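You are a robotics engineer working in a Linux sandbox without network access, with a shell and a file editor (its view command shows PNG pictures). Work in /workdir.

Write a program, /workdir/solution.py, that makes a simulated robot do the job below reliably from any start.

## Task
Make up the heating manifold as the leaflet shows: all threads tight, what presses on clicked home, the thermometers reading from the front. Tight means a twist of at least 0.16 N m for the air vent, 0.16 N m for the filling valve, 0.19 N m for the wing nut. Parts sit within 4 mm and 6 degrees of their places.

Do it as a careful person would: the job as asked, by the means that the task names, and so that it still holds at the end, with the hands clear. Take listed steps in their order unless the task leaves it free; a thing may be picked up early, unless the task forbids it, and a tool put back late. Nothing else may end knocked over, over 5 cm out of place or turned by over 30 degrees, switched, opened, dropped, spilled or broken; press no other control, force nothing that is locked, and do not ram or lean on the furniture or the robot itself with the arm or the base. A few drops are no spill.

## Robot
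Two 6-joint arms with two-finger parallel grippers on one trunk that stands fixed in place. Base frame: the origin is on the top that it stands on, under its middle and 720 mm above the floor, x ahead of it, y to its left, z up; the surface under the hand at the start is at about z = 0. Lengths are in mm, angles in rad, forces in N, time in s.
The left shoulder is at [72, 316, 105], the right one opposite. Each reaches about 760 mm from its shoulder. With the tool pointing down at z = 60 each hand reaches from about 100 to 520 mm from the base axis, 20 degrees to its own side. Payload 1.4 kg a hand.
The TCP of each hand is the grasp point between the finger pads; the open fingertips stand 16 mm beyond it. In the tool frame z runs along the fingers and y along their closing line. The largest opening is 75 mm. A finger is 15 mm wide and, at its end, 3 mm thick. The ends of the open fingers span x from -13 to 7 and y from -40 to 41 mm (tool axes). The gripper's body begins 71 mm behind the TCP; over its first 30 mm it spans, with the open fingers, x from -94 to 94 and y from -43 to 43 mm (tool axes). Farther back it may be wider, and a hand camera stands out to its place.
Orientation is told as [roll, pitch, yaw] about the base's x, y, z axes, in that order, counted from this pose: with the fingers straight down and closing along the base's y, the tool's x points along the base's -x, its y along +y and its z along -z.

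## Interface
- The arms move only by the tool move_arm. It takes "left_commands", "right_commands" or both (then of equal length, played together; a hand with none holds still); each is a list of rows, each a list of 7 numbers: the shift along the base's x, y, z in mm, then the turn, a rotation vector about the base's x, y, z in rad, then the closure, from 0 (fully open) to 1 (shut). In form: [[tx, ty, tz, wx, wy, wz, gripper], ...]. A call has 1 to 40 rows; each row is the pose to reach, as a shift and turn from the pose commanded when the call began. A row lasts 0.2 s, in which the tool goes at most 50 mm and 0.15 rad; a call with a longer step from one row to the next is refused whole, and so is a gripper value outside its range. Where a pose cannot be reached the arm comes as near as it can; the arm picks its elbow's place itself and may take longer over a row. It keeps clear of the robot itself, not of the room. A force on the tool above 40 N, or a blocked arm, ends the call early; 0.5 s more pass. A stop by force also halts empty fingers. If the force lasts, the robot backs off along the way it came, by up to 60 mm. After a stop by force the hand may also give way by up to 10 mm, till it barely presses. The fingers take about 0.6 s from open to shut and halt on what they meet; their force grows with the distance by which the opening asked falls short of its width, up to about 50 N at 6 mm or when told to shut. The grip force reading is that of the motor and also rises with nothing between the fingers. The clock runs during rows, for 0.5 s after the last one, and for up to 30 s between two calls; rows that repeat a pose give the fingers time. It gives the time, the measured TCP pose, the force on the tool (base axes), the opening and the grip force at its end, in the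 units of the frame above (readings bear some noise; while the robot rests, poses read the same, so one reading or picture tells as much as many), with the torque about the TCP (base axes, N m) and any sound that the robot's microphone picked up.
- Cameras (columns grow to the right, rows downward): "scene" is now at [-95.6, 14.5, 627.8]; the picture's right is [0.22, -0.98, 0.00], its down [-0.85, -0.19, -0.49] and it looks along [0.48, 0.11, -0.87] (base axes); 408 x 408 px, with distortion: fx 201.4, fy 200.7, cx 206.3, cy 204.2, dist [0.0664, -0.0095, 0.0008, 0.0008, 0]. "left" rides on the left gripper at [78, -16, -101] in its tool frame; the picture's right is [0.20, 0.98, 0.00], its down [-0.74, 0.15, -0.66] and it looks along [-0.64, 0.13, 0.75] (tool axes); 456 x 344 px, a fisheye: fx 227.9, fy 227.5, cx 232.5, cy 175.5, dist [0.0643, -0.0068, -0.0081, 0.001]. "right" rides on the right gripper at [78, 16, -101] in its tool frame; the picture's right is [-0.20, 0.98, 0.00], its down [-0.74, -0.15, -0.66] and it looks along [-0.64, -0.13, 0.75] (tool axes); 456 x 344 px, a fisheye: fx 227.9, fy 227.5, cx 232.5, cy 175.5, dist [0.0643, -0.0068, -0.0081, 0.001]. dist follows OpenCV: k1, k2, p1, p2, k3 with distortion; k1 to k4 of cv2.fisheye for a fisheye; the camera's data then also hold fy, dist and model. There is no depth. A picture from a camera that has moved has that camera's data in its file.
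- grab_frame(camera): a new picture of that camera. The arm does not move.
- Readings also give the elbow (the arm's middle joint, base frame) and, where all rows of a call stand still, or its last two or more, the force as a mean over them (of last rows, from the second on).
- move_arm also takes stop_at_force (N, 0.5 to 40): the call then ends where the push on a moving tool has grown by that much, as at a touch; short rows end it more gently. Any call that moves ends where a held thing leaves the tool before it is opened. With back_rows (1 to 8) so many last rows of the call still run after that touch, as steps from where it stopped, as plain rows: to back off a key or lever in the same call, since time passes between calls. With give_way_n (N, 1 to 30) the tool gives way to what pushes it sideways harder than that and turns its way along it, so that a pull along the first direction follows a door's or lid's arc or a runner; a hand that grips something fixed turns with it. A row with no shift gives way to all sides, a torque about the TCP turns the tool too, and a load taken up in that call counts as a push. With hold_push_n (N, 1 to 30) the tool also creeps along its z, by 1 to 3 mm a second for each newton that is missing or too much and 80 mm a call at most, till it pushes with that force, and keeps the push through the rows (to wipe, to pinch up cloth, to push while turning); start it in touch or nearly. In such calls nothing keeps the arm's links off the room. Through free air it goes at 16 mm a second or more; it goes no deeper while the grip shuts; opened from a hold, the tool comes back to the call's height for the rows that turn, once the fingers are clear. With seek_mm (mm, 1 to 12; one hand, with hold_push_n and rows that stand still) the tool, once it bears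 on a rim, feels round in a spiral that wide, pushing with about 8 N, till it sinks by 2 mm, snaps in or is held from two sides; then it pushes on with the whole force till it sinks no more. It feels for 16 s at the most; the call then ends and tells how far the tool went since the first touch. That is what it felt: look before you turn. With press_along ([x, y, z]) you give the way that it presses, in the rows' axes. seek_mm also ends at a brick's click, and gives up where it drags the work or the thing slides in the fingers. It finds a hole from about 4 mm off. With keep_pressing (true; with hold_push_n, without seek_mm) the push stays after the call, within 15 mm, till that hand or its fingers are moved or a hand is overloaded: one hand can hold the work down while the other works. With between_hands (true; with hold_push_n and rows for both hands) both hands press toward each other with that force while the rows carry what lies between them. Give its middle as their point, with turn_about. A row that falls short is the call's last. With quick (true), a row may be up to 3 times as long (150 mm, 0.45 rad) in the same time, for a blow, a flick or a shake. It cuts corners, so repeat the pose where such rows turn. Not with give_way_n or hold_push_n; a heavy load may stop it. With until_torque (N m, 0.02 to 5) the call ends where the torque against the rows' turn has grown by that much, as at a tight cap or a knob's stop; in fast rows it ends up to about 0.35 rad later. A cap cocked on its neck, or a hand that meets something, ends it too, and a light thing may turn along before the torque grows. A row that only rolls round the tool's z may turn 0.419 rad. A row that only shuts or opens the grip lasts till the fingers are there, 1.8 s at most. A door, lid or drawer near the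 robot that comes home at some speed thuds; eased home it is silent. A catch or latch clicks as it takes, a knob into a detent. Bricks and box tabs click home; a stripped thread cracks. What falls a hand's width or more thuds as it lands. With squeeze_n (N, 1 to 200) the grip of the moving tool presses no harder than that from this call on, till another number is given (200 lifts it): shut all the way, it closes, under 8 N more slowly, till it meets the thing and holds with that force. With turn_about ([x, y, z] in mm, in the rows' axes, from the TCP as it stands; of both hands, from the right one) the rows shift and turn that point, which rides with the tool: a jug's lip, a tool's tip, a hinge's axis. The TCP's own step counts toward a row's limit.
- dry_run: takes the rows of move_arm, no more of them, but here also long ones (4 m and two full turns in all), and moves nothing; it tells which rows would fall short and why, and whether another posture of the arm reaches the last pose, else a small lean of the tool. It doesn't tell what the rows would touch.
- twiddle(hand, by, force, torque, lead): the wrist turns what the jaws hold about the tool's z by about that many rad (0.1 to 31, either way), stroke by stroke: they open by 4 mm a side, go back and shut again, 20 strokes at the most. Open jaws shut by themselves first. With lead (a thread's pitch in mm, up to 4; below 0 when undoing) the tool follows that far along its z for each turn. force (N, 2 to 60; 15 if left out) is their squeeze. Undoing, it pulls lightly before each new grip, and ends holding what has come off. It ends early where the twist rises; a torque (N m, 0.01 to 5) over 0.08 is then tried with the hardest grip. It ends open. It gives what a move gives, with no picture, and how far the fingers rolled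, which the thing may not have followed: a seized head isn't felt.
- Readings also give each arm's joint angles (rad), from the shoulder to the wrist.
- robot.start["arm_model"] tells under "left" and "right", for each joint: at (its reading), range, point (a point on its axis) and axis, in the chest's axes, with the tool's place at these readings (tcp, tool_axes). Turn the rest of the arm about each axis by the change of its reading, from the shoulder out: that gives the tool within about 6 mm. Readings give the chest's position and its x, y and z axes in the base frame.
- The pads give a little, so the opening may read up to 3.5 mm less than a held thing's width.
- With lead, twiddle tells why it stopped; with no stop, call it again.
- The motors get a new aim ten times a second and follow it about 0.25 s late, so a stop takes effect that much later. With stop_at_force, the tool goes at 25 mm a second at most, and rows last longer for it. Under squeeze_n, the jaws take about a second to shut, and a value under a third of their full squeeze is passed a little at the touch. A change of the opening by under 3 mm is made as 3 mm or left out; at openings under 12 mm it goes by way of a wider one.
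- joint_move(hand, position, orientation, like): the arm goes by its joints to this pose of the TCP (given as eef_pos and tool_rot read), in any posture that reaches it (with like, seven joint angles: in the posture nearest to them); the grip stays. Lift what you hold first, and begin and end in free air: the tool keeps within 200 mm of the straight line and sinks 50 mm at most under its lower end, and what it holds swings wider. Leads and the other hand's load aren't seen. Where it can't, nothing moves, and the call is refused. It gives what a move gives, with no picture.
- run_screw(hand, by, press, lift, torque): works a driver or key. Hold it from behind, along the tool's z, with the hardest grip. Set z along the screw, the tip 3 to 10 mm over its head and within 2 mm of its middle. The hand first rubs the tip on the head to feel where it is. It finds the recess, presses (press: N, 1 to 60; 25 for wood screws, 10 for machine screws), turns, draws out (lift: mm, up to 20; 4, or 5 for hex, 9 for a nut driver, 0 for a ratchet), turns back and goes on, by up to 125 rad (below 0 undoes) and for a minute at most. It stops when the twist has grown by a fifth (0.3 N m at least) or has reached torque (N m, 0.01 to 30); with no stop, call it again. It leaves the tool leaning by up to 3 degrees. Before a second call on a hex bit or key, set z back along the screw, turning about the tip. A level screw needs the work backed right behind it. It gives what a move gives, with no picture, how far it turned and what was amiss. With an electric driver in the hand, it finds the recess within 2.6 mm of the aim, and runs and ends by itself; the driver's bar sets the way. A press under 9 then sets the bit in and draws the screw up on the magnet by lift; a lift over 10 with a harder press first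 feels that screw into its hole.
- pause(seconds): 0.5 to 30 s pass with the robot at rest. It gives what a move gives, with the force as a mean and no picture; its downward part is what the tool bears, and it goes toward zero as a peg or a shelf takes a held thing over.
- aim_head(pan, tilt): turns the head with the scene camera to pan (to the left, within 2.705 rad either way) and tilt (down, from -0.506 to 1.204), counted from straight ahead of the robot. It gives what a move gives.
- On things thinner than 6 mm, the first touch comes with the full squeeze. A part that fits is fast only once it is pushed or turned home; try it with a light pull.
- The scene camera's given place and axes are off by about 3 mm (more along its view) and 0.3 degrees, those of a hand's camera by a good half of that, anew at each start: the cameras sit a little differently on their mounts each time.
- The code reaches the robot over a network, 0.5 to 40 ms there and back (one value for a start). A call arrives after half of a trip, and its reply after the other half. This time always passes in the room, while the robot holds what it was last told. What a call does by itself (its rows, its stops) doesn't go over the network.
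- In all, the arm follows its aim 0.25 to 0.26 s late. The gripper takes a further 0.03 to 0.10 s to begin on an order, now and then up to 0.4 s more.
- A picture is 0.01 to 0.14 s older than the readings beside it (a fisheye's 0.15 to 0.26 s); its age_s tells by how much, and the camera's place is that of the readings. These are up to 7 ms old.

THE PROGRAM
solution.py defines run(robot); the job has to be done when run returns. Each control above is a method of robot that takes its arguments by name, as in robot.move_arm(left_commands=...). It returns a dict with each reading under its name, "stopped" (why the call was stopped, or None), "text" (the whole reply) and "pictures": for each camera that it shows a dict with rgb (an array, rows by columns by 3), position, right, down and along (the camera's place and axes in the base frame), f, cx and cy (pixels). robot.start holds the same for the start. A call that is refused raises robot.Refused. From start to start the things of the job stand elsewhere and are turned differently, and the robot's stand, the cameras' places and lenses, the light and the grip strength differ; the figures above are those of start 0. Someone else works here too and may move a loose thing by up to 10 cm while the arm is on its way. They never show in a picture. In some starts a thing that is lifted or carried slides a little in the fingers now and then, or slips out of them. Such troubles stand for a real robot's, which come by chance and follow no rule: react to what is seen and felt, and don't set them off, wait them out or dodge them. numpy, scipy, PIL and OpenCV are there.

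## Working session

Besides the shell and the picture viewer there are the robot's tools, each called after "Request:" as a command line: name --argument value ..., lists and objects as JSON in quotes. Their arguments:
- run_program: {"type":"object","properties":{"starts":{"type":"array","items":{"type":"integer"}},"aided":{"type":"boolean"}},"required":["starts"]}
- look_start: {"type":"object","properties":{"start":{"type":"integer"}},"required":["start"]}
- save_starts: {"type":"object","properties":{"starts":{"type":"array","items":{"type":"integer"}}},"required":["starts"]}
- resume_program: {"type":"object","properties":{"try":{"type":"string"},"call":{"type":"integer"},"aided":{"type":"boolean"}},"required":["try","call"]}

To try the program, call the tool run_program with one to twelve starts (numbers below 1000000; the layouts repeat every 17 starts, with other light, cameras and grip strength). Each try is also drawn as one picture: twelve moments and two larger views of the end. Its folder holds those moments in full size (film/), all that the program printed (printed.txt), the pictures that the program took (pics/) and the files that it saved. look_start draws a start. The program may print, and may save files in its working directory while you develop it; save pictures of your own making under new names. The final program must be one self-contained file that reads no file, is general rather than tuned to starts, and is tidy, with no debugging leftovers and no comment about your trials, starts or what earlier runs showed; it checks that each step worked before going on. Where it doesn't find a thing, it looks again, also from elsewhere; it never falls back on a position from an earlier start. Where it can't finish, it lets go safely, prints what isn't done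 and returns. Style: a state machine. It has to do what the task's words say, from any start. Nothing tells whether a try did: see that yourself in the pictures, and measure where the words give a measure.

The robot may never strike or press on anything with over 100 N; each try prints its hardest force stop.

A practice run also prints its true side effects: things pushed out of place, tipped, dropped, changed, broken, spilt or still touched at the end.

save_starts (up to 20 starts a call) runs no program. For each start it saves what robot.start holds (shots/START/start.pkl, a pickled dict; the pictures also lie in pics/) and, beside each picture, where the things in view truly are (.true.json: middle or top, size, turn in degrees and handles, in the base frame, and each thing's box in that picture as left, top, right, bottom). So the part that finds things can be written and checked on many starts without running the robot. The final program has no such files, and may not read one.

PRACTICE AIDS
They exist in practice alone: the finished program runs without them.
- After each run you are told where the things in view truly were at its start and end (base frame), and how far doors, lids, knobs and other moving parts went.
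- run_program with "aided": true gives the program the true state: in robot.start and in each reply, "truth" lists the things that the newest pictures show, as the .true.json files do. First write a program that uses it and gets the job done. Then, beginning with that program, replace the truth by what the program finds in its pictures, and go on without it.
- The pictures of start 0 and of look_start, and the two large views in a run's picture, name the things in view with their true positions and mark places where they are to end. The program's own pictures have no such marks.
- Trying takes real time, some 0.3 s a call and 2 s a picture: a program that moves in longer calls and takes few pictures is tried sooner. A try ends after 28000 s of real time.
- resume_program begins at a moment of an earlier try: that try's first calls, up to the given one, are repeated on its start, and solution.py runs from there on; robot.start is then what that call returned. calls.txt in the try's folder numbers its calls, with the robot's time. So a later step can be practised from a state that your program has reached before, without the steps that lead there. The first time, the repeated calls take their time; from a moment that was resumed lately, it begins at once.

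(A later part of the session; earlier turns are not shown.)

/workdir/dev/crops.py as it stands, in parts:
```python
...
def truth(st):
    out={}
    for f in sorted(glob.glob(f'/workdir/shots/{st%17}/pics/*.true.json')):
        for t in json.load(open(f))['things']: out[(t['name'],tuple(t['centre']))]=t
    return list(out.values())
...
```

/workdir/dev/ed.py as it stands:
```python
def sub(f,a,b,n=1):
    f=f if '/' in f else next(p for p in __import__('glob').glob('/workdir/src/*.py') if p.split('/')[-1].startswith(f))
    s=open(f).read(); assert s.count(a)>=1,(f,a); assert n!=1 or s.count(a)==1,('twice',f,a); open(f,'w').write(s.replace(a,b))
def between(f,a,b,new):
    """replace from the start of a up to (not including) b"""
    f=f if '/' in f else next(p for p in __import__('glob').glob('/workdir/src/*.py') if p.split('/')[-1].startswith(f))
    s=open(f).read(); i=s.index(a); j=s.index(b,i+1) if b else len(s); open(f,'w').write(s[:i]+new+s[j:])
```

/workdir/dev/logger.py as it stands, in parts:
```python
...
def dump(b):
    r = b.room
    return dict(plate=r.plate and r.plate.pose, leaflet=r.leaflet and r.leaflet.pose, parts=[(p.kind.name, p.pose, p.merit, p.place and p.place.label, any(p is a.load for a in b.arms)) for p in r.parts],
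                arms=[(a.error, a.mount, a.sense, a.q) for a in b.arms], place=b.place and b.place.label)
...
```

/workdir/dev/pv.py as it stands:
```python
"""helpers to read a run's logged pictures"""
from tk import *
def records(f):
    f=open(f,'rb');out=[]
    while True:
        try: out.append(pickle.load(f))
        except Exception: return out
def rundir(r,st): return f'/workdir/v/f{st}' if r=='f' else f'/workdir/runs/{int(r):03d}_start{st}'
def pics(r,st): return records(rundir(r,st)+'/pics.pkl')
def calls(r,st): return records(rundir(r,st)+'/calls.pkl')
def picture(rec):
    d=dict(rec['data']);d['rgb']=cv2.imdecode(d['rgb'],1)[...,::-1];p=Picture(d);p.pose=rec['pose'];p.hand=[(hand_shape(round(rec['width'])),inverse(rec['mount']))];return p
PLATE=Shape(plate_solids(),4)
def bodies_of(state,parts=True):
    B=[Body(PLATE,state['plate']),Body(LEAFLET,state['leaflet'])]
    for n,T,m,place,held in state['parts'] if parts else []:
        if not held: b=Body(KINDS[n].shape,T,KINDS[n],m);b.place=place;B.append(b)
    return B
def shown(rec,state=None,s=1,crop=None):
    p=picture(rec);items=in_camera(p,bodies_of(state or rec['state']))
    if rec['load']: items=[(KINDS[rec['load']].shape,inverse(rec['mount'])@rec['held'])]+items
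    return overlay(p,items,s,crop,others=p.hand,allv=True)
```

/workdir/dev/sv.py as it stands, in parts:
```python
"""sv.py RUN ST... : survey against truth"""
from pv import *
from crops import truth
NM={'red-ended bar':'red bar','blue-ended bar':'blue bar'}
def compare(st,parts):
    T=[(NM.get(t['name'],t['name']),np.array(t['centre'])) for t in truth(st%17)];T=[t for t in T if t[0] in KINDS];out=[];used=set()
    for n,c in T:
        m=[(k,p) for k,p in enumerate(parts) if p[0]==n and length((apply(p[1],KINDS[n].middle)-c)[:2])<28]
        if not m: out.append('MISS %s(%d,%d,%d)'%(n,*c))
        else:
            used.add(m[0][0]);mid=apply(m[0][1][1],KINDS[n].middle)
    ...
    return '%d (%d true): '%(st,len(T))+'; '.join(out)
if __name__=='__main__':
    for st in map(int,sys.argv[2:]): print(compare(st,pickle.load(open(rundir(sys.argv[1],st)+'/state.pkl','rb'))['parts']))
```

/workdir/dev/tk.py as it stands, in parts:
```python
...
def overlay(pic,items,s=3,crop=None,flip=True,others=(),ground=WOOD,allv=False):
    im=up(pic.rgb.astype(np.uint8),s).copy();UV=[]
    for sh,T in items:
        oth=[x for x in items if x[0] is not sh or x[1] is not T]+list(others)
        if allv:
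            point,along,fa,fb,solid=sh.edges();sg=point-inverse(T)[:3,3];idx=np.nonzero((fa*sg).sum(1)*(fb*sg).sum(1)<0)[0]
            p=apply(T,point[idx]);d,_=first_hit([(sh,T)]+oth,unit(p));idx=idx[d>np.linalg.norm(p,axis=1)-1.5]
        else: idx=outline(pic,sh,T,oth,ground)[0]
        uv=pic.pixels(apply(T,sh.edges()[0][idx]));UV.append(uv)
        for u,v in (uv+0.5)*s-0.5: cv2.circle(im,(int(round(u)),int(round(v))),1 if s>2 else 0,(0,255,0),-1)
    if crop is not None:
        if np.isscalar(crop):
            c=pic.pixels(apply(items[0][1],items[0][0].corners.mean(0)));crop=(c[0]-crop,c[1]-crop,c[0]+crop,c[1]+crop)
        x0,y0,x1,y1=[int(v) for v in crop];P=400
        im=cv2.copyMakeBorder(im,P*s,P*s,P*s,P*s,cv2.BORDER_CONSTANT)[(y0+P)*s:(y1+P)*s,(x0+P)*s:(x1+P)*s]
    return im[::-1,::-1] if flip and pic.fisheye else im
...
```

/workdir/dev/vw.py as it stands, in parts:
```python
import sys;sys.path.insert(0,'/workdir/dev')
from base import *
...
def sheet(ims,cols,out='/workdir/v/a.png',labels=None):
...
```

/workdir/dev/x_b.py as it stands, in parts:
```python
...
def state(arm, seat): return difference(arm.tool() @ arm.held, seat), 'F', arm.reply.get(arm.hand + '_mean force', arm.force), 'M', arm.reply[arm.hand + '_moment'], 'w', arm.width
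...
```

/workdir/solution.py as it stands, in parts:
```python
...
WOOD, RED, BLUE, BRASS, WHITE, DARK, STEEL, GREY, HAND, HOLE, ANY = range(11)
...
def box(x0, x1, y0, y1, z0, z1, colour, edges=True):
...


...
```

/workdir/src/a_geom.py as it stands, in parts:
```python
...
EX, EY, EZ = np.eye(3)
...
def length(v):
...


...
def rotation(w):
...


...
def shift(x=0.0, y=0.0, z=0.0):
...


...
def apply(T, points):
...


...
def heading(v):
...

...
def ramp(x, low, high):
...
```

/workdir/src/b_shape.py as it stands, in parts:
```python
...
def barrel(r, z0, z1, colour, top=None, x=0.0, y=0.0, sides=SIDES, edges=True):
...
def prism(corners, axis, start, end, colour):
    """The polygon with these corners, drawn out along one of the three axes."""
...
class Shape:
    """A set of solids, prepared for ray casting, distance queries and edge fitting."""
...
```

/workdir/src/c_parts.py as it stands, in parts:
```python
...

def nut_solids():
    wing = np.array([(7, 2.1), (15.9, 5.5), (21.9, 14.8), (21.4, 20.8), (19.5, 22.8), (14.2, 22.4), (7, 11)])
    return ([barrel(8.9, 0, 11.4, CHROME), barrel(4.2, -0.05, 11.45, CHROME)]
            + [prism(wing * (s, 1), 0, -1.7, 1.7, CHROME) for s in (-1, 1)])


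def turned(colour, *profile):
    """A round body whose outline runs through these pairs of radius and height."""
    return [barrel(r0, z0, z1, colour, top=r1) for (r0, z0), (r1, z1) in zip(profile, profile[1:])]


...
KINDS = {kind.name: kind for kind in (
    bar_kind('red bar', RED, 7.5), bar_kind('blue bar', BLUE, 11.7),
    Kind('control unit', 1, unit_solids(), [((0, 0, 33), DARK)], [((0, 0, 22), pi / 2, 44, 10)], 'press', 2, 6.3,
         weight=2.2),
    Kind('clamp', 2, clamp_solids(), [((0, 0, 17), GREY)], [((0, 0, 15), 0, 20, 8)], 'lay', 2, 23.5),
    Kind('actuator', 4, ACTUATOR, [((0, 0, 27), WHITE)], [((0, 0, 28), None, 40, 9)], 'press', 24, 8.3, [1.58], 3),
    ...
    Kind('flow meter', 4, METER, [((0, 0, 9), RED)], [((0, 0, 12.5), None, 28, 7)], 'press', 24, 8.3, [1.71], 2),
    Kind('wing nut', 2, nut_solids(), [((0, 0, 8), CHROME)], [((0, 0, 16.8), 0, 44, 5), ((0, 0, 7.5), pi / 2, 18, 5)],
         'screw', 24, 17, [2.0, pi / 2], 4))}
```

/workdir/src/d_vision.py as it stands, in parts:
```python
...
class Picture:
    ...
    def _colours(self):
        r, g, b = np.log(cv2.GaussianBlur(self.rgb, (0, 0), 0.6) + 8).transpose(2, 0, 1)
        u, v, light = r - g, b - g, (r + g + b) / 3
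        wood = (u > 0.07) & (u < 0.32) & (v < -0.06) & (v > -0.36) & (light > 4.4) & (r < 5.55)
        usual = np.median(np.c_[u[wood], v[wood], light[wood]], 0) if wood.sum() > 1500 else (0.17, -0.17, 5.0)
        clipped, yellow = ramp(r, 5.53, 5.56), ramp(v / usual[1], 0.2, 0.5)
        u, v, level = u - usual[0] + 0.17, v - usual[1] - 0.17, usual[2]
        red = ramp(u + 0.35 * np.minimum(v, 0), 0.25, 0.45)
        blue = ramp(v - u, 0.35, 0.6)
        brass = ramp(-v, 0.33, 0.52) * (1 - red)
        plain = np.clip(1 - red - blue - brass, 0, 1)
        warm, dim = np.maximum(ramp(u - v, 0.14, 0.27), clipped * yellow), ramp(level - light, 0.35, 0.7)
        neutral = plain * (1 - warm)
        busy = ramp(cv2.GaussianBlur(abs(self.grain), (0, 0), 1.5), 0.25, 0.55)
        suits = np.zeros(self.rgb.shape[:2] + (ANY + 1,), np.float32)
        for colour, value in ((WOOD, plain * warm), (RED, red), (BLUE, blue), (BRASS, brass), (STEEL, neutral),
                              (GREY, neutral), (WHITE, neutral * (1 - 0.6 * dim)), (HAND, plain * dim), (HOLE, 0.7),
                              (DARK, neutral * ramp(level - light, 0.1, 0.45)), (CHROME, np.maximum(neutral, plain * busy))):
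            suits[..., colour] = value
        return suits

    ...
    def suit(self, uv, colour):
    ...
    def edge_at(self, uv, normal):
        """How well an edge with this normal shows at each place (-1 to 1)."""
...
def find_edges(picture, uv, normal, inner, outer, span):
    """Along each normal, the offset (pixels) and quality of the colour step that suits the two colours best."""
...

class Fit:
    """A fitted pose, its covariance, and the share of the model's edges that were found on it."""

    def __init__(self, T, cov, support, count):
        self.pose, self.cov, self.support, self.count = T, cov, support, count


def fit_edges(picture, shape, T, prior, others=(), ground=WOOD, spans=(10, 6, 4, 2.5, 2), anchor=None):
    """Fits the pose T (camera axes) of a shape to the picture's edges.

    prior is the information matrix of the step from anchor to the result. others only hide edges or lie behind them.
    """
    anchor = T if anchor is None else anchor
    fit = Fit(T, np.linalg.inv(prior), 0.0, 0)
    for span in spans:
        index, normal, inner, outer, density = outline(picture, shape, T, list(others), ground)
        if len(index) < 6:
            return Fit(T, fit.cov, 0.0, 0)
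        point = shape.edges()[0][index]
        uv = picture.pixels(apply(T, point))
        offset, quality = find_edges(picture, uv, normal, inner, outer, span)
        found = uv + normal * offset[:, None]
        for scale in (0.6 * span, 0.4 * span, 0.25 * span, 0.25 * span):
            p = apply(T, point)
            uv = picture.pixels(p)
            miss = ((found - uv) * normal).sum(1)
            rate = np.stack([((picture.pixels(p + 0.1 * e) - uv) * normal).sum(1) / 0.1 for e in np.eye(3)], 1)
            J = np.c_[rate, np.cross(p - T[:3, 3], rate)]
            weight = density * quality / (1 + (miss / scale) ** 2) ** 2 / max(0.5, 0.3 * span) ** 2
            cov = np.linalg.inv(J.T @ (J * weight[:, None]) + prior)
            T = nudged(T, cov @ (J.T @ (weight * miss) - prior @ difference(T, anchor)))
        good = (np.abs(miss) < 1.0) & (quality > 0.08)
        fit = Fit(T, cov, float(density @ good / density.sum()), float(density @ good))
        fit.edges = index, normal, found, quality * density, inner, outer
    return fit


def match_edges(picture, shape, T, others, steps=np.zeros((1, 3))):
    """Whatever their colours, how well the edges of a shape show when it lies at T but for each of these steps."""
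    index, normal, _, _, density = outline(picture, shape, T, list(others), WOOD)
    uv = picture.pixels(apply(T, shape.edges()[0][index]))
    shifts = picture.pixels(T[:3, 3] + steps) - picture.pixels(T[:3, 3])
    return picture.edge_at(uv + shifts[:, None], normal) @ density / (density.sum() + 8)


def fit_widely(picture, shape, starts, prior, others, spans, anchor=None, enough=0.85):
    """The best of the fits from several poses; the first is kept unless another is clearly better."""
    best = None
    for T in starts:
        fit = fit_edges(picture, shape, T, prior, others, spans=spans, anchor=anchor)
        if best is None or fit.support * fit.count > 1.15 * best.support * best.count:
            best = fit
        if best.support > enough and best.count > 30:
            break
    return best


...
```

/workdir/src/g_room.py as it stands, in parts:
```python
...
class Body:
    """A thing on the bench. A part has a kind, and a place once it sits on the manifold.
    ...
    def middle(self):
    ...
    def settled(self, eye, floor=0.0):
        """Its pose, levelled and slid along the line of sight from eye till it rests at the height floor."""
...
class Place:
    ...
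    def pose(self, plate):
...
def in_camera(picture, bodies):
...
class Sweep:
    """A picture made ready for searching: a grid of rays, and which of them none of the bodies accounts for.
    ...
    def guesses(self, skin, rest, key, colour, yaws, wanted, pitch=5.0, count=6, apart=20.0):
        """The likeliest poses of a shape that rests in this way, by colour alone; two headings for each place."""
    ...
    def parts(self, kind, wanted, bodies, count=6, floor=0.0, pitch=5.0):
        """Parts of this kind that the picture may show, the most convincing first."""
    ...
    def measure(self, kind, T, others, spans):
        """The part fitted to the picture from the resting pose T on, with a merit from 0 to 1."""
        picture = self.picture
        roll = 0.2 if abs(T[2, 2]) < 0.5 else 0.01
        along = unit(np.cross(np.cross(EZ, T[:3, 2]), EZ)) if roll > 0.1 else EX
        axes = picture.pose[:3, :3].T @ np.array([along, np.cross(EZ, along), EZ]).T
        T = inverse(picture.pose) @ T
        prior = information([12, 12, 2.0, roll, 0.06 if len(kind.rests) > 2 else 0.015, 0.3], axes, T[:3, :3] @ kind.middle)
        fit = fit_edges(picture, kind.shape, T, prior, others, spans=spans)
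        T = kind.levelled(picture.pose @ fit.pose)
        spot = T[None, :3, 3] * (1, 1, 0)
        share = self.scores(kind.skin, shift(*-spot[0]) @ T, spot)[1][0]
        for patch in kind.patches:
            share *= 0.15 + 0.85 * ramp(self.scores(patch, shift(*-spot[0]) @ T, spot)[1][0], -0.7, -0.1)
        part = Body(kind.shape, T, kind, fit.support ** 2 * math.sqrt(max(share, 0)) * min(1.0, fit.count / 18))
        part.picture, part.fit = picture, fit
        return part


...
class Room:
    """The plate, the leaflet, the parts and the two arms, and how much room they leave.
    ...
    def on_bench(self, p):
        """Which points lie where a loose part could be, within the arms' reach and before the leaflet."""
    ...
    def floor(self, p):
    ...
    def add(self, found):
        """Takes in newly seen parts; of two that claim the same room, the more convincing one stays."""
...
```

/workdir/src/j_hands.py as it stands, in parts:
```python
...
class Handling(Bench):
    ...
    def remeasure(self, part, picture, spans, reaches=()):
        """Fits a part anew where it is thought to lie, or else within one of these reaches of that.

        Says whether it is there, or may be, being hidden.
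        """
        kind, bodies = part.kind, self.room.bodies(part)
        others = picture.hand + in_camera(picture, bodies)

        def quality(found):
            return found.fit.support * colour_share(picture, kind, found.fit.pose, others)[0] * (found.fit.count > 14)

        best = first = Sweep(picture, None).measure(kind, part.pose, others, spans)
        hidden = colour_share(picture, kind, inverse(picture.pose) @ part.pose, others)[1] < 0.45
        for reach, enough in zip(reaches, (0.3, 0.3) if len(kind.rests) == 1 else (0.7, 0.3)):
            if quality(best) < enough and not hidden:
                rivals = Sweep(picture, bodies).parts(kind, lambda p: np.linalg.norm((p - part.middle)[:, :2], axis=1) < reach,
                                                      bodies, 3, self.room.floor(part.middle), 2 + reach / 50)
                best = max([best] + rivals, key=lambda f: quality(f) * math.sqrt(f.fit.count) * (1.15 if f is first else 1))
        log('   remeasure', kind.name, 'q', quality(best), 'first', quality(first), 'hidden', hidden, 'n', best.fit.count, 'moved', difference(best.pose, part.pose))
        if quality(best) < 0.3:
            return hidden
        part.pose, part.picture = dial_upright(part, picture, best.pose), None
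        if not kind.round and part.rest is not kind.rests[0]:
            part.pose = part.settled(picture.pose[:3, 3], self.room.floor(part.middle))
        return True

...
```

View /workdir/v/a.png

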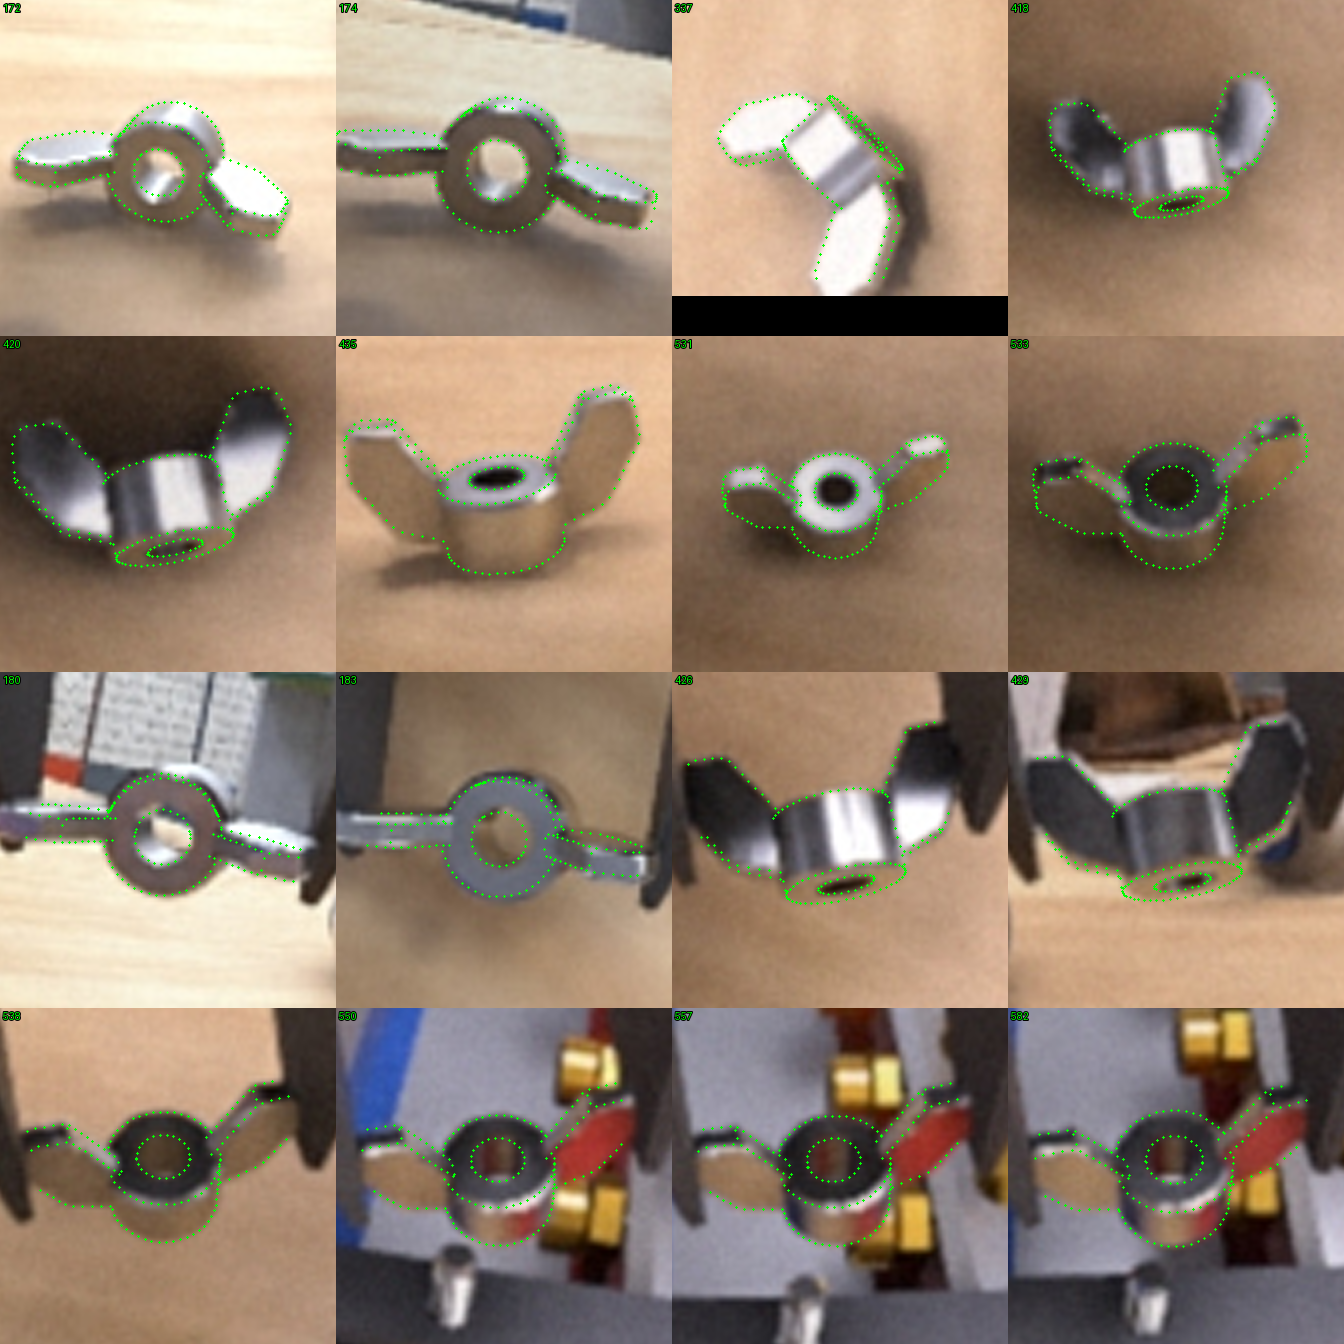

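```bash
cd /workdir; PYTHONPATH=dev python3 - <<'E'
from ed import *
between('c_','def nut_solids','def turned','''def nut_solids():
    wing = np.array([(7, 1.9), (16.2, 5.9), (21.9, 14.6), (20.5, 22.4), (14.2, 21.9), (7, 11)])
    return ([barrel(9, 0, 11.8, CHROME), barrel(4.35, -0.05, 11.85, CHROME)]
            + [prism(wing * (s, 1), 0, -1.9, 1.9, CHROME) for s in (-1, 1)])


''')
between('d_','def match_edges','def fit_widely','')
sub('d_','''class Fit:''','''def find_pattern(picture, uv, normal, weight, span):
    """Where edge points show best if they are shifted and turned as a whole, whatever the colours."""
    reach, centre = np.arange(-round(1.5 * span), round(1.5 * span) + 1), uv.mean(0)
    steps = np.stack(np.meshgrid(reach, reach), -1).reshape(-1, 1, 2)
    turns = [rotation(angle * EZ)[:2, :2] for angle in np.linspace(-0.07, 0.07, 7) * math.sqrt(span)]
    scores = np.array([picture.edge_at(centre + (uv - centre) @ R + steps, normal @ R) @ weight for R in turns])
    turn, step = np.unravel_index(np.argmax(scores), scores.shape)
    return centre + (uv - centre) @ turns[turn] + steps[step]


class Fit:''')
sub('d_','''        offset, quality = find_edges(picture, uv, normal, inner, outer, span)
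        found = uv + normal * offset[:, None]
''','''        if span > 3 and (inner == CHROME).all():
            found, quality = find_pattern(picture, uv, normal, density, span), 0.4
        else:
            offset, quality = find_edges(picture, uv, normal, inner, outer, span)
            found = uv + normal * offset[:, None]
''')
sub('d_','''        good = (np.abs(miss) < 1.0) & (quality > 0.08)
        fit = Fit(T, cov, float(density @ good / density.sum()), float(density @ good))
''','''        good = np.where(inner == CHROME, picture.edge_at(uv, normal) / 0.6, (np.abs(miss) < 1.0) & (quality > 0.08))
        count = float(np.clip(density @ good, 0, density.sum()))
        fit = Fit(T, cov, count / density.sum(), count)
''')
sub('j_','''            part.pose = part.settled(picture.pose[:3, 3], self.room.floor(part.middle))
''','''            level = part.settled(part.middle + EZ)
            part.pose = shift(*(part.middle - apply(level, kind.middle))) @ level
''')
E
cat > dev/t61.py <<'E'
"""nut detection in survey pictures"""
from sv import *
from multiprocessing import Pool
K=KINDS['wing nut']
def one(a):
    run,st=a;S=pickle.load(open(rundir(run,st)+'/state.pkl','rb'));room=Room([]);room.plate,room.leaflet=bodies_of(S,False)
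    N=[np.array(t['centre']) for t in truth(st) if t['name']=='wing nut'];good=[[] for _ in N];bad=[];t=time.time();cnt=0
    for rec in pics(run,st):
        if rec['load'] or rec['state']['place']: break
        p=picture(rec);eye=p.pose[:3,3];B=bodies_of(S);B=[b for b in B if b.kind is not K and (b.kind is None or b.merit>.45)];cnt+=1
        F=Sweep(p,B).parts(K,lambda q:room.on_bench(q)&(np.linalg.norm(q-eye,axis=1)<450),B,3)
        for g,c in zip(good,N):
            m=[f for f in F if length((f.middle-c)[:2])<20]
            if m: g.append('%d%s'%(m[0].merit*100,'slf'[[r is m[0].rest for r in K.rests].index(True)]))
        bad+=[(f.merit,f.middle[:2].round().astype(int).tolist()) for f in F if min(length((f.middle-c)[:2]) for c in N)>=20]
    return '%s/%d %s FALSE %s %.1fs/pic'%(run,st,' | '.join(' '.join(g) for g in good),' '.join('%.2f%s'%b for b in sorted(bad)[::-1][:3]),(time.time()-t)/cnt)
with Pool(2) as pool:
    for r in pool.imap(one,[(15,s) for s in range(9)]+[(16,3),(16,7)]): print(r,flush=True)
E
cd dev; python3 t61.py
```

```text
15/0 67f 73f 93f 26l 94f | 25s 67f 16s 81f 55f FALSE 0.48[738, 392] 0.47[736, 391] 0.46[430, -414] 1.1s/pic
15/1 91f 21s 38l 31l | 58f 99f FALSE 0.59[215, -391] 0.55[266, -55] 0.47[550, -193] 1.2s/pic
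15/2 70f 29l 52f | 61f 33l FALSE 0.40[757, 290] 0.40[751, 288] 0.40[199, 81] 1.2s/pic
15/3 20l 92f 33l 13s 51f 67f | 31l FALSE 0.55[390, -526] 0.46[739, 339] 0.45[738, 338] 1.0s/pic
15/4 99f FALSE 0.71[465, -628] 0.61[465, -637] 0.60[465, -637] 1.1s/pic
15/5 42f 46f 66f 66f 18l 24f 42f 48f | 39f 47f 21s FALSE 0.51[293, -117] 0.47[634, -139] 0.47[494, -377] 0.8s/pic
15/6 69f 99f 94f 68f | 14s 33l 44l 75f 22f 83f FALSE 0.51[374, -422] 0.48[374, -422] 0.40[355, -414] 1.0s/pic
15/7 63f 99f 22f | 46f 99f 45f FALSE 0.42[568, -272] 0.40[734, 286] 0.38[733, 286] 1.0s/pic
15/8 93f 54f 57f 71f 33f 17f 47f 39f 46f 19l | 16s 62f 68f 27l FALSE 0.57[741, 371] 0.45[568, -249] 0.42[320, -413] 1.0s/pic
16/3 23l 90f 64f 53f 59f | 46f 96f 21l FALSE 0.52[531, 194] 0.44[521, 198] 0.42[467, -202] 1.0s/pic
16/7 99f | 95f 31f FALSE 0.71[542, 183] 0.61[635, 255] 0.39[750, 296] 0.9s/pic
```

```bash
cd /workdir/dev; cat > t62.py <<'E'
"""nut detection in survey pictures: keep all candidates"""
from sv import *
from multiprocessing import Pool
K=KINDS['wing nut']
def one(a):
    run,st=a;S=pickle.load(open(rundir(run,st)+'/state.pkl','rb'));room=Room([]);room.plate,room.leaflet=bodies_of(S,False)
    N=[np.array(t['centre']) for t in truth(st) if t['name']=='wing nut'];out=[]
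    for rec in pics(run,st):
        if rec['load'] or rec['state']['place']: break
        p=picture(rec);eye=p.pose[:3,3];B=bodies_of(S);B=[b for b in B if b.kind is not K and (b.kind is None or b.merit>.45)]
        F=Sweep(p,B).parts(K,lambda q:room.on_bench(q)&(np.linalg.norm(q-eye,axis=1)<450),B,3);used=set()
        for f in F:
            k=next((k for k,c in enumerate(N) if length((f.middle-c)[:2])<20),-1)
            if k in used and k>=0: continue
            used.add(k);out.append(dict(run=run,st=st,n=rec['n'],k=k,merit=f.merit,sup=f.fit.support,count=f.fit.count,T=f.fit.pose,mid=f.middle,im=overlay(p,[(K.shape,f.fit.pose)],2,36,others=p.hand),raw=overlay(p,[(K.shape,f.fit.pose@shift(z=.001))],2,36,others=[(Shape([box(-900,900,-900,900,20,21,HAND)]),np.eye(4))])))
    return out
with Pool(2) as pool: R=sum(pool.map(one,[(15,s) for s in range(9)]+[(16,3),(16,7)]),[])
pickle.dump(R,open('/workdir/v/nuts.pkl','wb'))
bad=sorted((r for r in R if r['k']<0),key=lambda r:-r['merit'])[:18];weak=[r for r in R if r['k']>=0 and r['merit']<.45][:18]
sheet([x for r in bad+weak for x in (r['raw'],r['im'])],12,labels=[x for r in bad+weak for x in ('%d/%d %s'%(r['st'],r['n'],'F' if r['k']<0 else 'T'),'m%.2f s%.2f'%(r['merit'],r['sup']))])
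E
python3 t62.py
```

```text
Shell command timed out.
Tool interaction exceeded 880.0 seconds.
```

View /workdir/v/a.png

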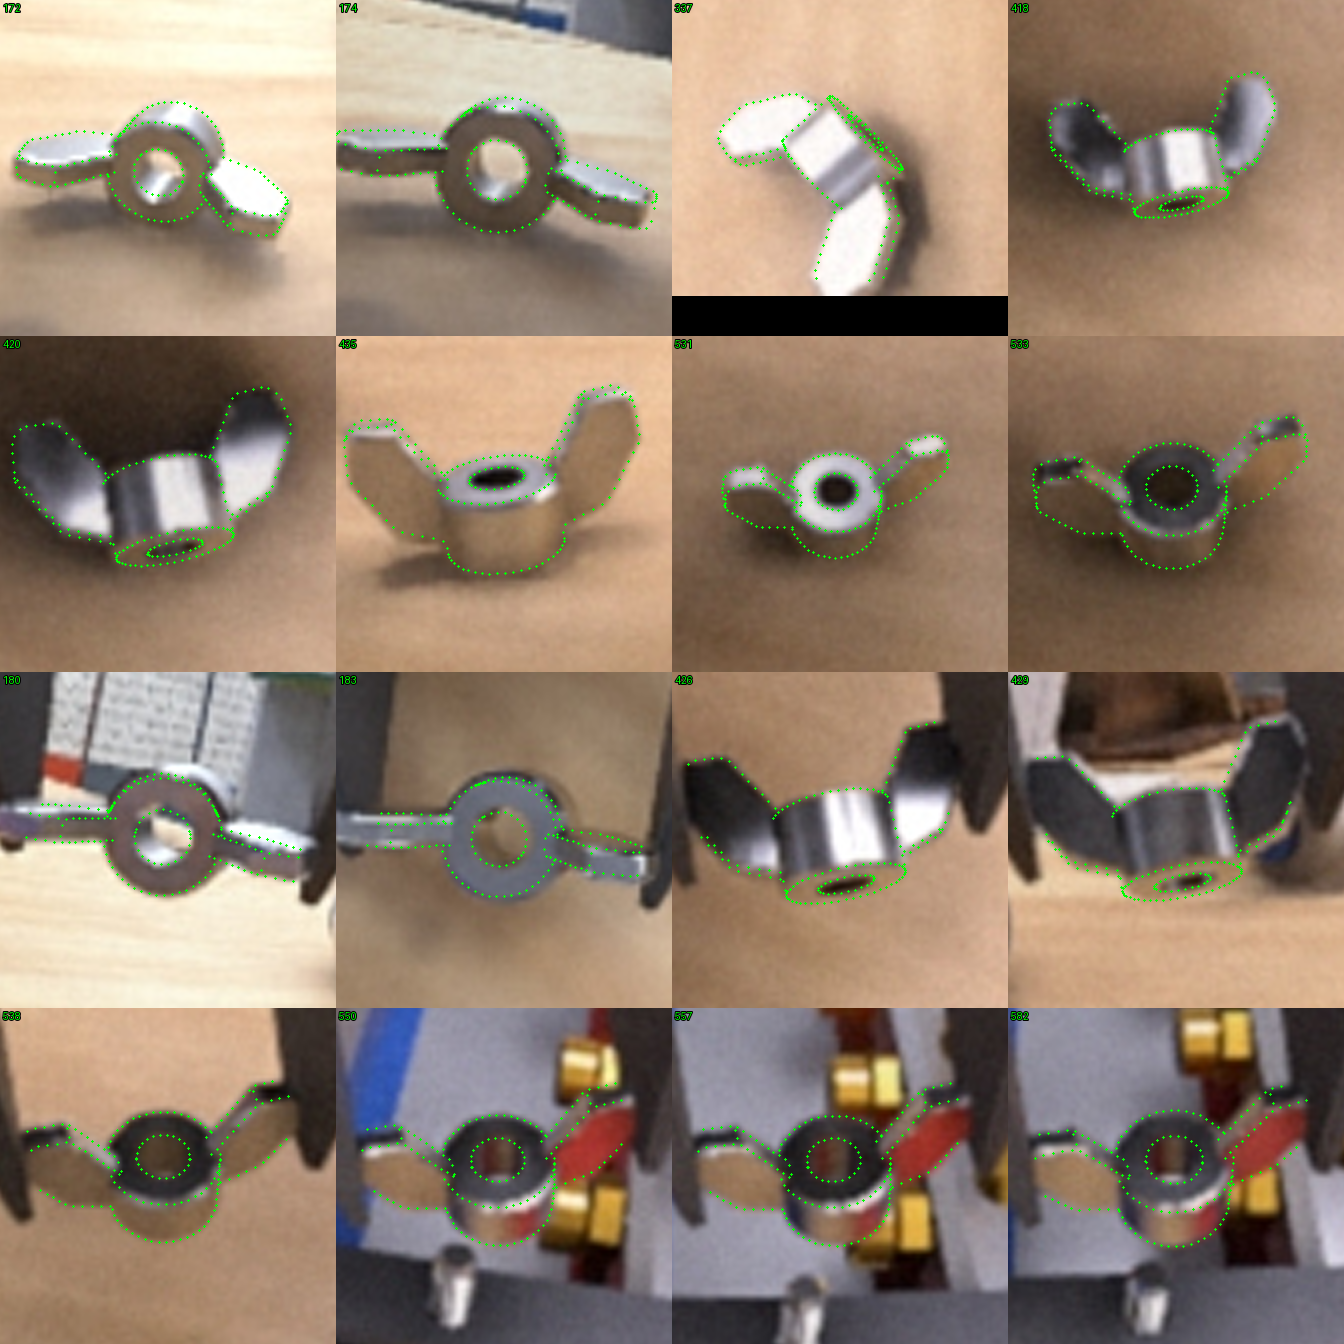

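```bash

```

```text
(no output)
```

```bash
cd /workdir; ps aux --sort=-%cpu | head -6 | cut -c1-150; free -m; ls -la dev/t62.py v/nuts.pkl 2>&1; grep -c CHROME src/*.py
```

```text
USER       PID %CPU %MEM    VSZ   RSS TTY      STAT START   TIME COMMAND
root        50  2.1  0.0      0     0 ?        S    09:35  12:14 [kswapd0]
root         1  0.2  0.3  66824 12860 ?        S<Ll 09:35   1:33 /process_api --firecracker-init --addr 0.0.0.0:2024 --max-ws-buffer-size 32768 --bloc
643       9049  0.1  0.0   7664  1160 ?        Sl   19:16   0:00 line_io_tools/binary_backend --uid 1000 --gid 1000 --startup-timeout 60 --env {"AWS_C
root      9024  0.1  0.0      0     0 ?        I    19:13   0:00 [kdamond.0]
               total        used        free      shared  buff/cache   available
Mem:            3984         289        3775          13          88        3695
Swap:              0           0           0
ls: cannot access 'v/nuts.pkl': No such file or directory
-rw-r--r-- 1 agent agent 1601 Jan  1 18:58 dev/t62.py
src/a_geom.py:0
src/b_shape.py:1
src/c_parts.py:3
src/d_vision.py:6
src/e_kin.py:0
src/f_arm.py:0
src/g_room.py:0
src/h_plan.py:0
src/i_bench.py:0
src/j_hands.py:0
src/k_join.py:0
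src/l_job.py:0
```

```bash
cd /workdir/dev; sed -i 's/\[(y0+P)\*s:(y1+P)\*s,(x0+P)\*s:(x1+P)\*s\]/&.copy()/' tk.py; grep -c "copy()" tk.py; sed -i 's/(Shape(\[box(-900,900,-900,900,20,21,HAND)\]),np.eye(4))/WALL/; s/^def one(a):/WALL=(Shape([box(-900,900,-900,900,20,21,HAND,edges=False)]),np.eye(4))\ndef one(a):/' t62.py; ulimit -v 2500000; timeout 500 python3 t62.py; ls -la ../v/nuts.pkl
```

```text
2
-rw-r--r-- 1 agent agent 204739670 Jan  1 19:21 ../v/nuts.pkl
```

View /workdir/v/a.png

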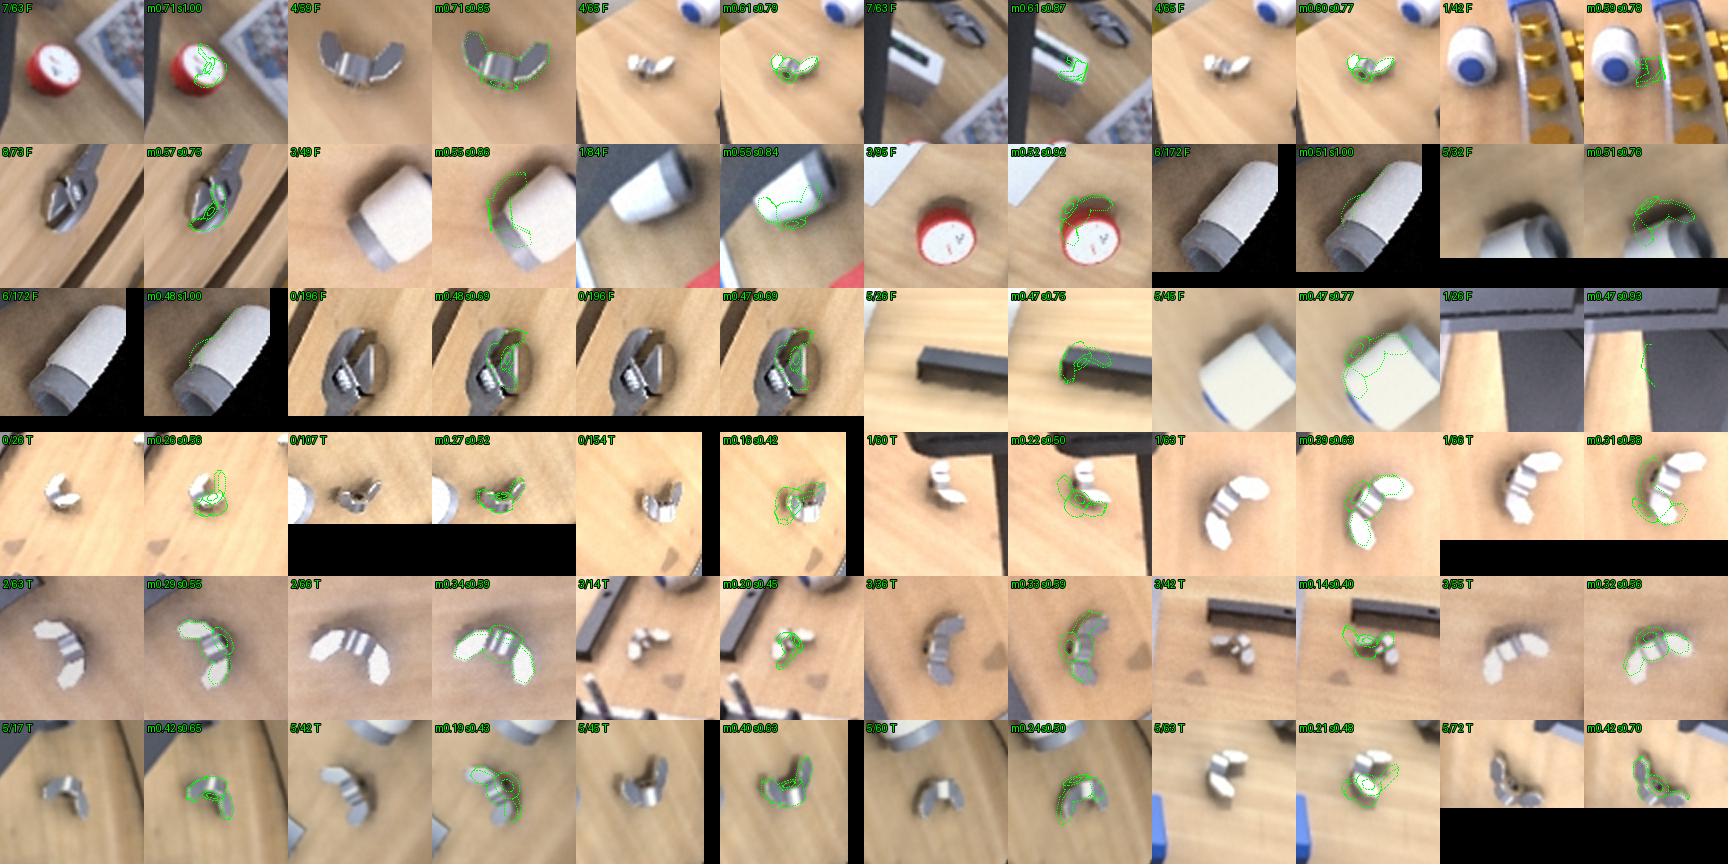

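```bash
cd /workdir; rm v/nuts.pkl; PYTHONPATH=dev python3 - <<'E'
from ed import *
sub('d_',"np.maximum(neutral, plain * busy)","np.maximum(neutral, 0.55 * plain * busy)")
between('d_','class Fit:','def fit_edges','''class Fit:
    """A fitted pose and its covariance; support and count tell how many of the model's edges were found on it.

    bare is the share of its outline beside which the bench shows where it should.
    """

    def __init__(self, T, cov, support=0.0, count=0.0, bare=0.0):
        self.pose, self.cov, self.support, self.count, self.bare = T, cov, support, count, bare


''')
sub('d_',"Fit(T, np.linalg.inv(prior), 0.0, 0)","Fit(T, np.linalg.inv(prior))")
sub('d_',"Fit(T, fit.cov, 0.0, 0)","Fit(T, fit.cov)")
sub('d_',"""        fit = Fit(T, cov, count / density.sum(), count)
        fit.edges = index, normal, found, quality * density, inner, outer
""","""        bare = picture.suit(uv + 3 * normal, WOOD) @ (outer == WOOD) / max(1, (outer == WOOD).sum())
        fit = Fit(T, cov, count / density.sum(), count, bare)
""")
sub('g_',"""        part = Body(kind.shape, T, kind, fit""","""        if CHROME in kind.shape.colour:
            share = ramp(share, -0.3, 0.4) * (ramp(fit.bare, 0.25, 0.85) * min(1.0, fit.count / 36)) ** 2
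        part = Body(kind.shape, T, kind, fit""")
E
cd dev; sed -i "s/truth(st) if t\['name'\]=='wing nut'\]/&+[np.array([465,-632,9.])]*(st==4)/" t61.py; ulimit -v 2500000; timeout 500 python3 t61.py
```

```text
15/0 67f 93f 94f | 42f 67f 13f 84f 57f FALSE 0.47[453, 375] 0.47[453, 376] 0.29[440, 348] 0.9s/pic
15/1 94f 69f | 58f 100f FALSE 0.35[369, 91] 0.28[550, -193] 0.24[549, -328] 0.9s/pic
15/2 70f 24l 45f | 58f FALSE 0.70[91, 2] 0.39[571, -532] 0.31[102, -4] 1.0s/pic
15/3 85f 56f 61f 13l | 13l FALSE 0.69[276, 140] 0.50[380, -515] 0.41[79, -208] 1.0s/pic
15/4 99f 66f | 79f 58f FALSE 0.61[88, 45] 0.37[519, -409] 0.34[519, -409] 1.0s/pic
15/5 41f 57f 61f 67f 66f 17l | 40f 47f FALSE 0.49[495, -376] 0.49[619, -194] 0.35[634, -139] 0.7s/pic
15/6 69f 100f 96f 66f | 28f 100f 45l 50f 86f FALSE 0.54[374, -422] 0.53[374, -422] 0.52[435, -302] 1.0s/pic
15/7 63f 100f | 49f 100f 32f FALSE 0.56[352, -237] 0.51[171, -495] 0.48[171, -497] 0.9s/pic
15/8 74f 60f 77l 17f 72f 45f 32f | 63f 69f 87f FALSE 0.90[236, 107] 0.68[320, -412] 0.54[527, 275] 0.9s/pic
16/3 14l 77f 70f 14l 58f 59f | 96f 48f FALSE 0.73[280, 141] 0.71[279, 142] 0.46[79, -208] 0.9s/pic
16/7 100f | 96f 23f FALSE 0.69[167, -504] 0.50[168, -498] 0.23[166, -491] 0.8s/pic
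```

```bash
cd /workdir/dev; sed -i "s/truth(st) if t\['name'\]=='wing nut'\]/&+[np.array([465,-632,9.])]*(st==4)/; /^pickle.dump(R/d; s/\[:18\];weak/[:12];weak/; s/if k in used and k>=0: continue/if k in used and k>=0 or k<0 and f.merit<.4: continue/; s/r\['merit'\]<.45\]\[:18\]/r['merit']<.5][:18]/" t62.py; ulimit -v 2500000; timeout 500 python3 t62.py
```

```text
(no output)
```

View /workdir/v/a.png

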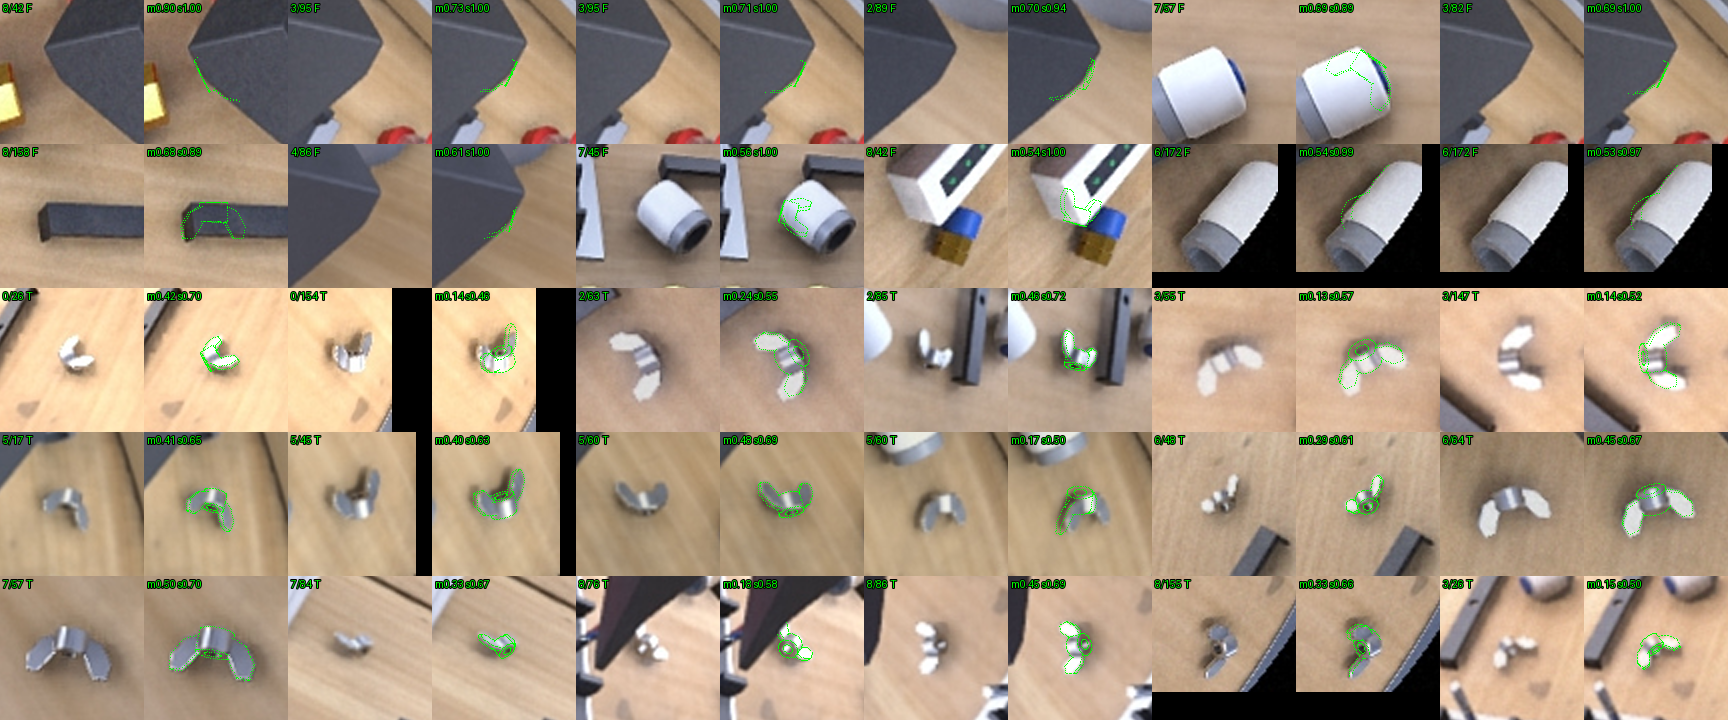

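```bash
cd /workdir/dev; cat > t63.py <<'E'
from sv import *
K=KINDS['wing nut'];ims=[];lab=[]
for run,st,n in((15,3,55),(15,2,63),(15,3,147),(15,6,64)):
    S=pickle.load(open(rundir(run,st)+'/state.pkl','rb'));rec=next(r for r in pics(run,st) if r['n']==n);p=picture(rec)
    B=[b for b in bodies_of(S) if b.kind is not K and (b.kind is None or b.merit>.45)];sw=Sweep(p,B);oth=p.hand+in_camera(p,B)
    for t in truth(st):
        if t['name']!='wing nut': continue
        c=np.array(t['centre'])
        G=sw.guesses(K.skin,K.rests[2],*K.keys[0],np.arange(0,2*pi,pi/12),lambda q:np.linalg.norm((q-c)[:,:2],axis=1)<25,5.0,1)
        for T in G:
            f=sw.measure(K,T,oth,(7,4,2.5,2));print(st,n,t['yaw'],'guess',(apply(T,K.middle)-c).round(),round(math.degrees(heading(T[:3,2]))),'->',(f.middle-c).round(),round(math.degrees(heading(f.pose[:3,2]))),'m %.2f sup %.2f bare %.2f n %d'%(f.merit,f.fit.support,f.fit.bare,f.fit.count),'share %.2f'%sw.scores(K.skin,shift(*-f.pose[:2,3])@f.pose,f.pose[None,:3,3]*(1,1,0))[1][0])
            ims.append(overlay(p,[(K.shape,f.fit.pose)],3,32));lab.append(n)
sheet(ims,8,labels=lab)
E
timeout 200 python3 t63.py
```

```text
3 55 142.0 guess [ 9. -2.  0.] 120 -> [ 6. -7. -0.] 132 m 0.30 sup 0.60 bare 0.81 n 31 share 0.56
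3 55 142.0 guess [13.  5.  0.] 180 -> [ 13. -10.  -0.] 177 m 0.02 sup 0.30 bare 0.72 n 16 share 0.05
3 55 37.0 guess [8. 5. 0.] 30 -> [ 9. -0.  0.] 37 m 0.44 sup 0.93 bare 0.56 n 57 share 0.95
3 55 37.0 guess [8. 1. 0.] -135 -> [15.  3.  0.] -130 m 0.00 sup 0.16 bare 0.43 n 10 share 0.31
2 63 -11.0 guess [ 1. -2.  0.] -15 -> [ 1. -2.  0.] -11 m 0.93 sup 1.00 bare 0.81 n 62 share 0.97
3 147 142.0 guess [13. 10.  0.] 180 -> [10.  9.  0.] 165 m 0.05 sup 0.35 bare 0.61 n 22 share 0.80
3 147 142.0 guess [9. 3. 0.] 120 -> [9. 4. 0.] 139 m 0.38 sup 0.83 bare 0.59 n 57 share 0.99
6 64 68.0 guess [ 6. -3.  0.] 60 -> [ 1. -5.  0.] 67 m 0.79 sup 0.89 bare 0.97 n 47 share 0.59
6 64 68.0 guess [  1. -17.   0.] -165 -> [-13.  -3.   0.] -158 m 0.10 sup 0.60 bare 0.72 n 18 share 0.09
6 64 -60.0 guess [ 0. -4.  0.] -45 -> [ 2. -4.  0.] -59 m 1.00 sup 1.00 bare 0.96 n 64 share 1.00
```

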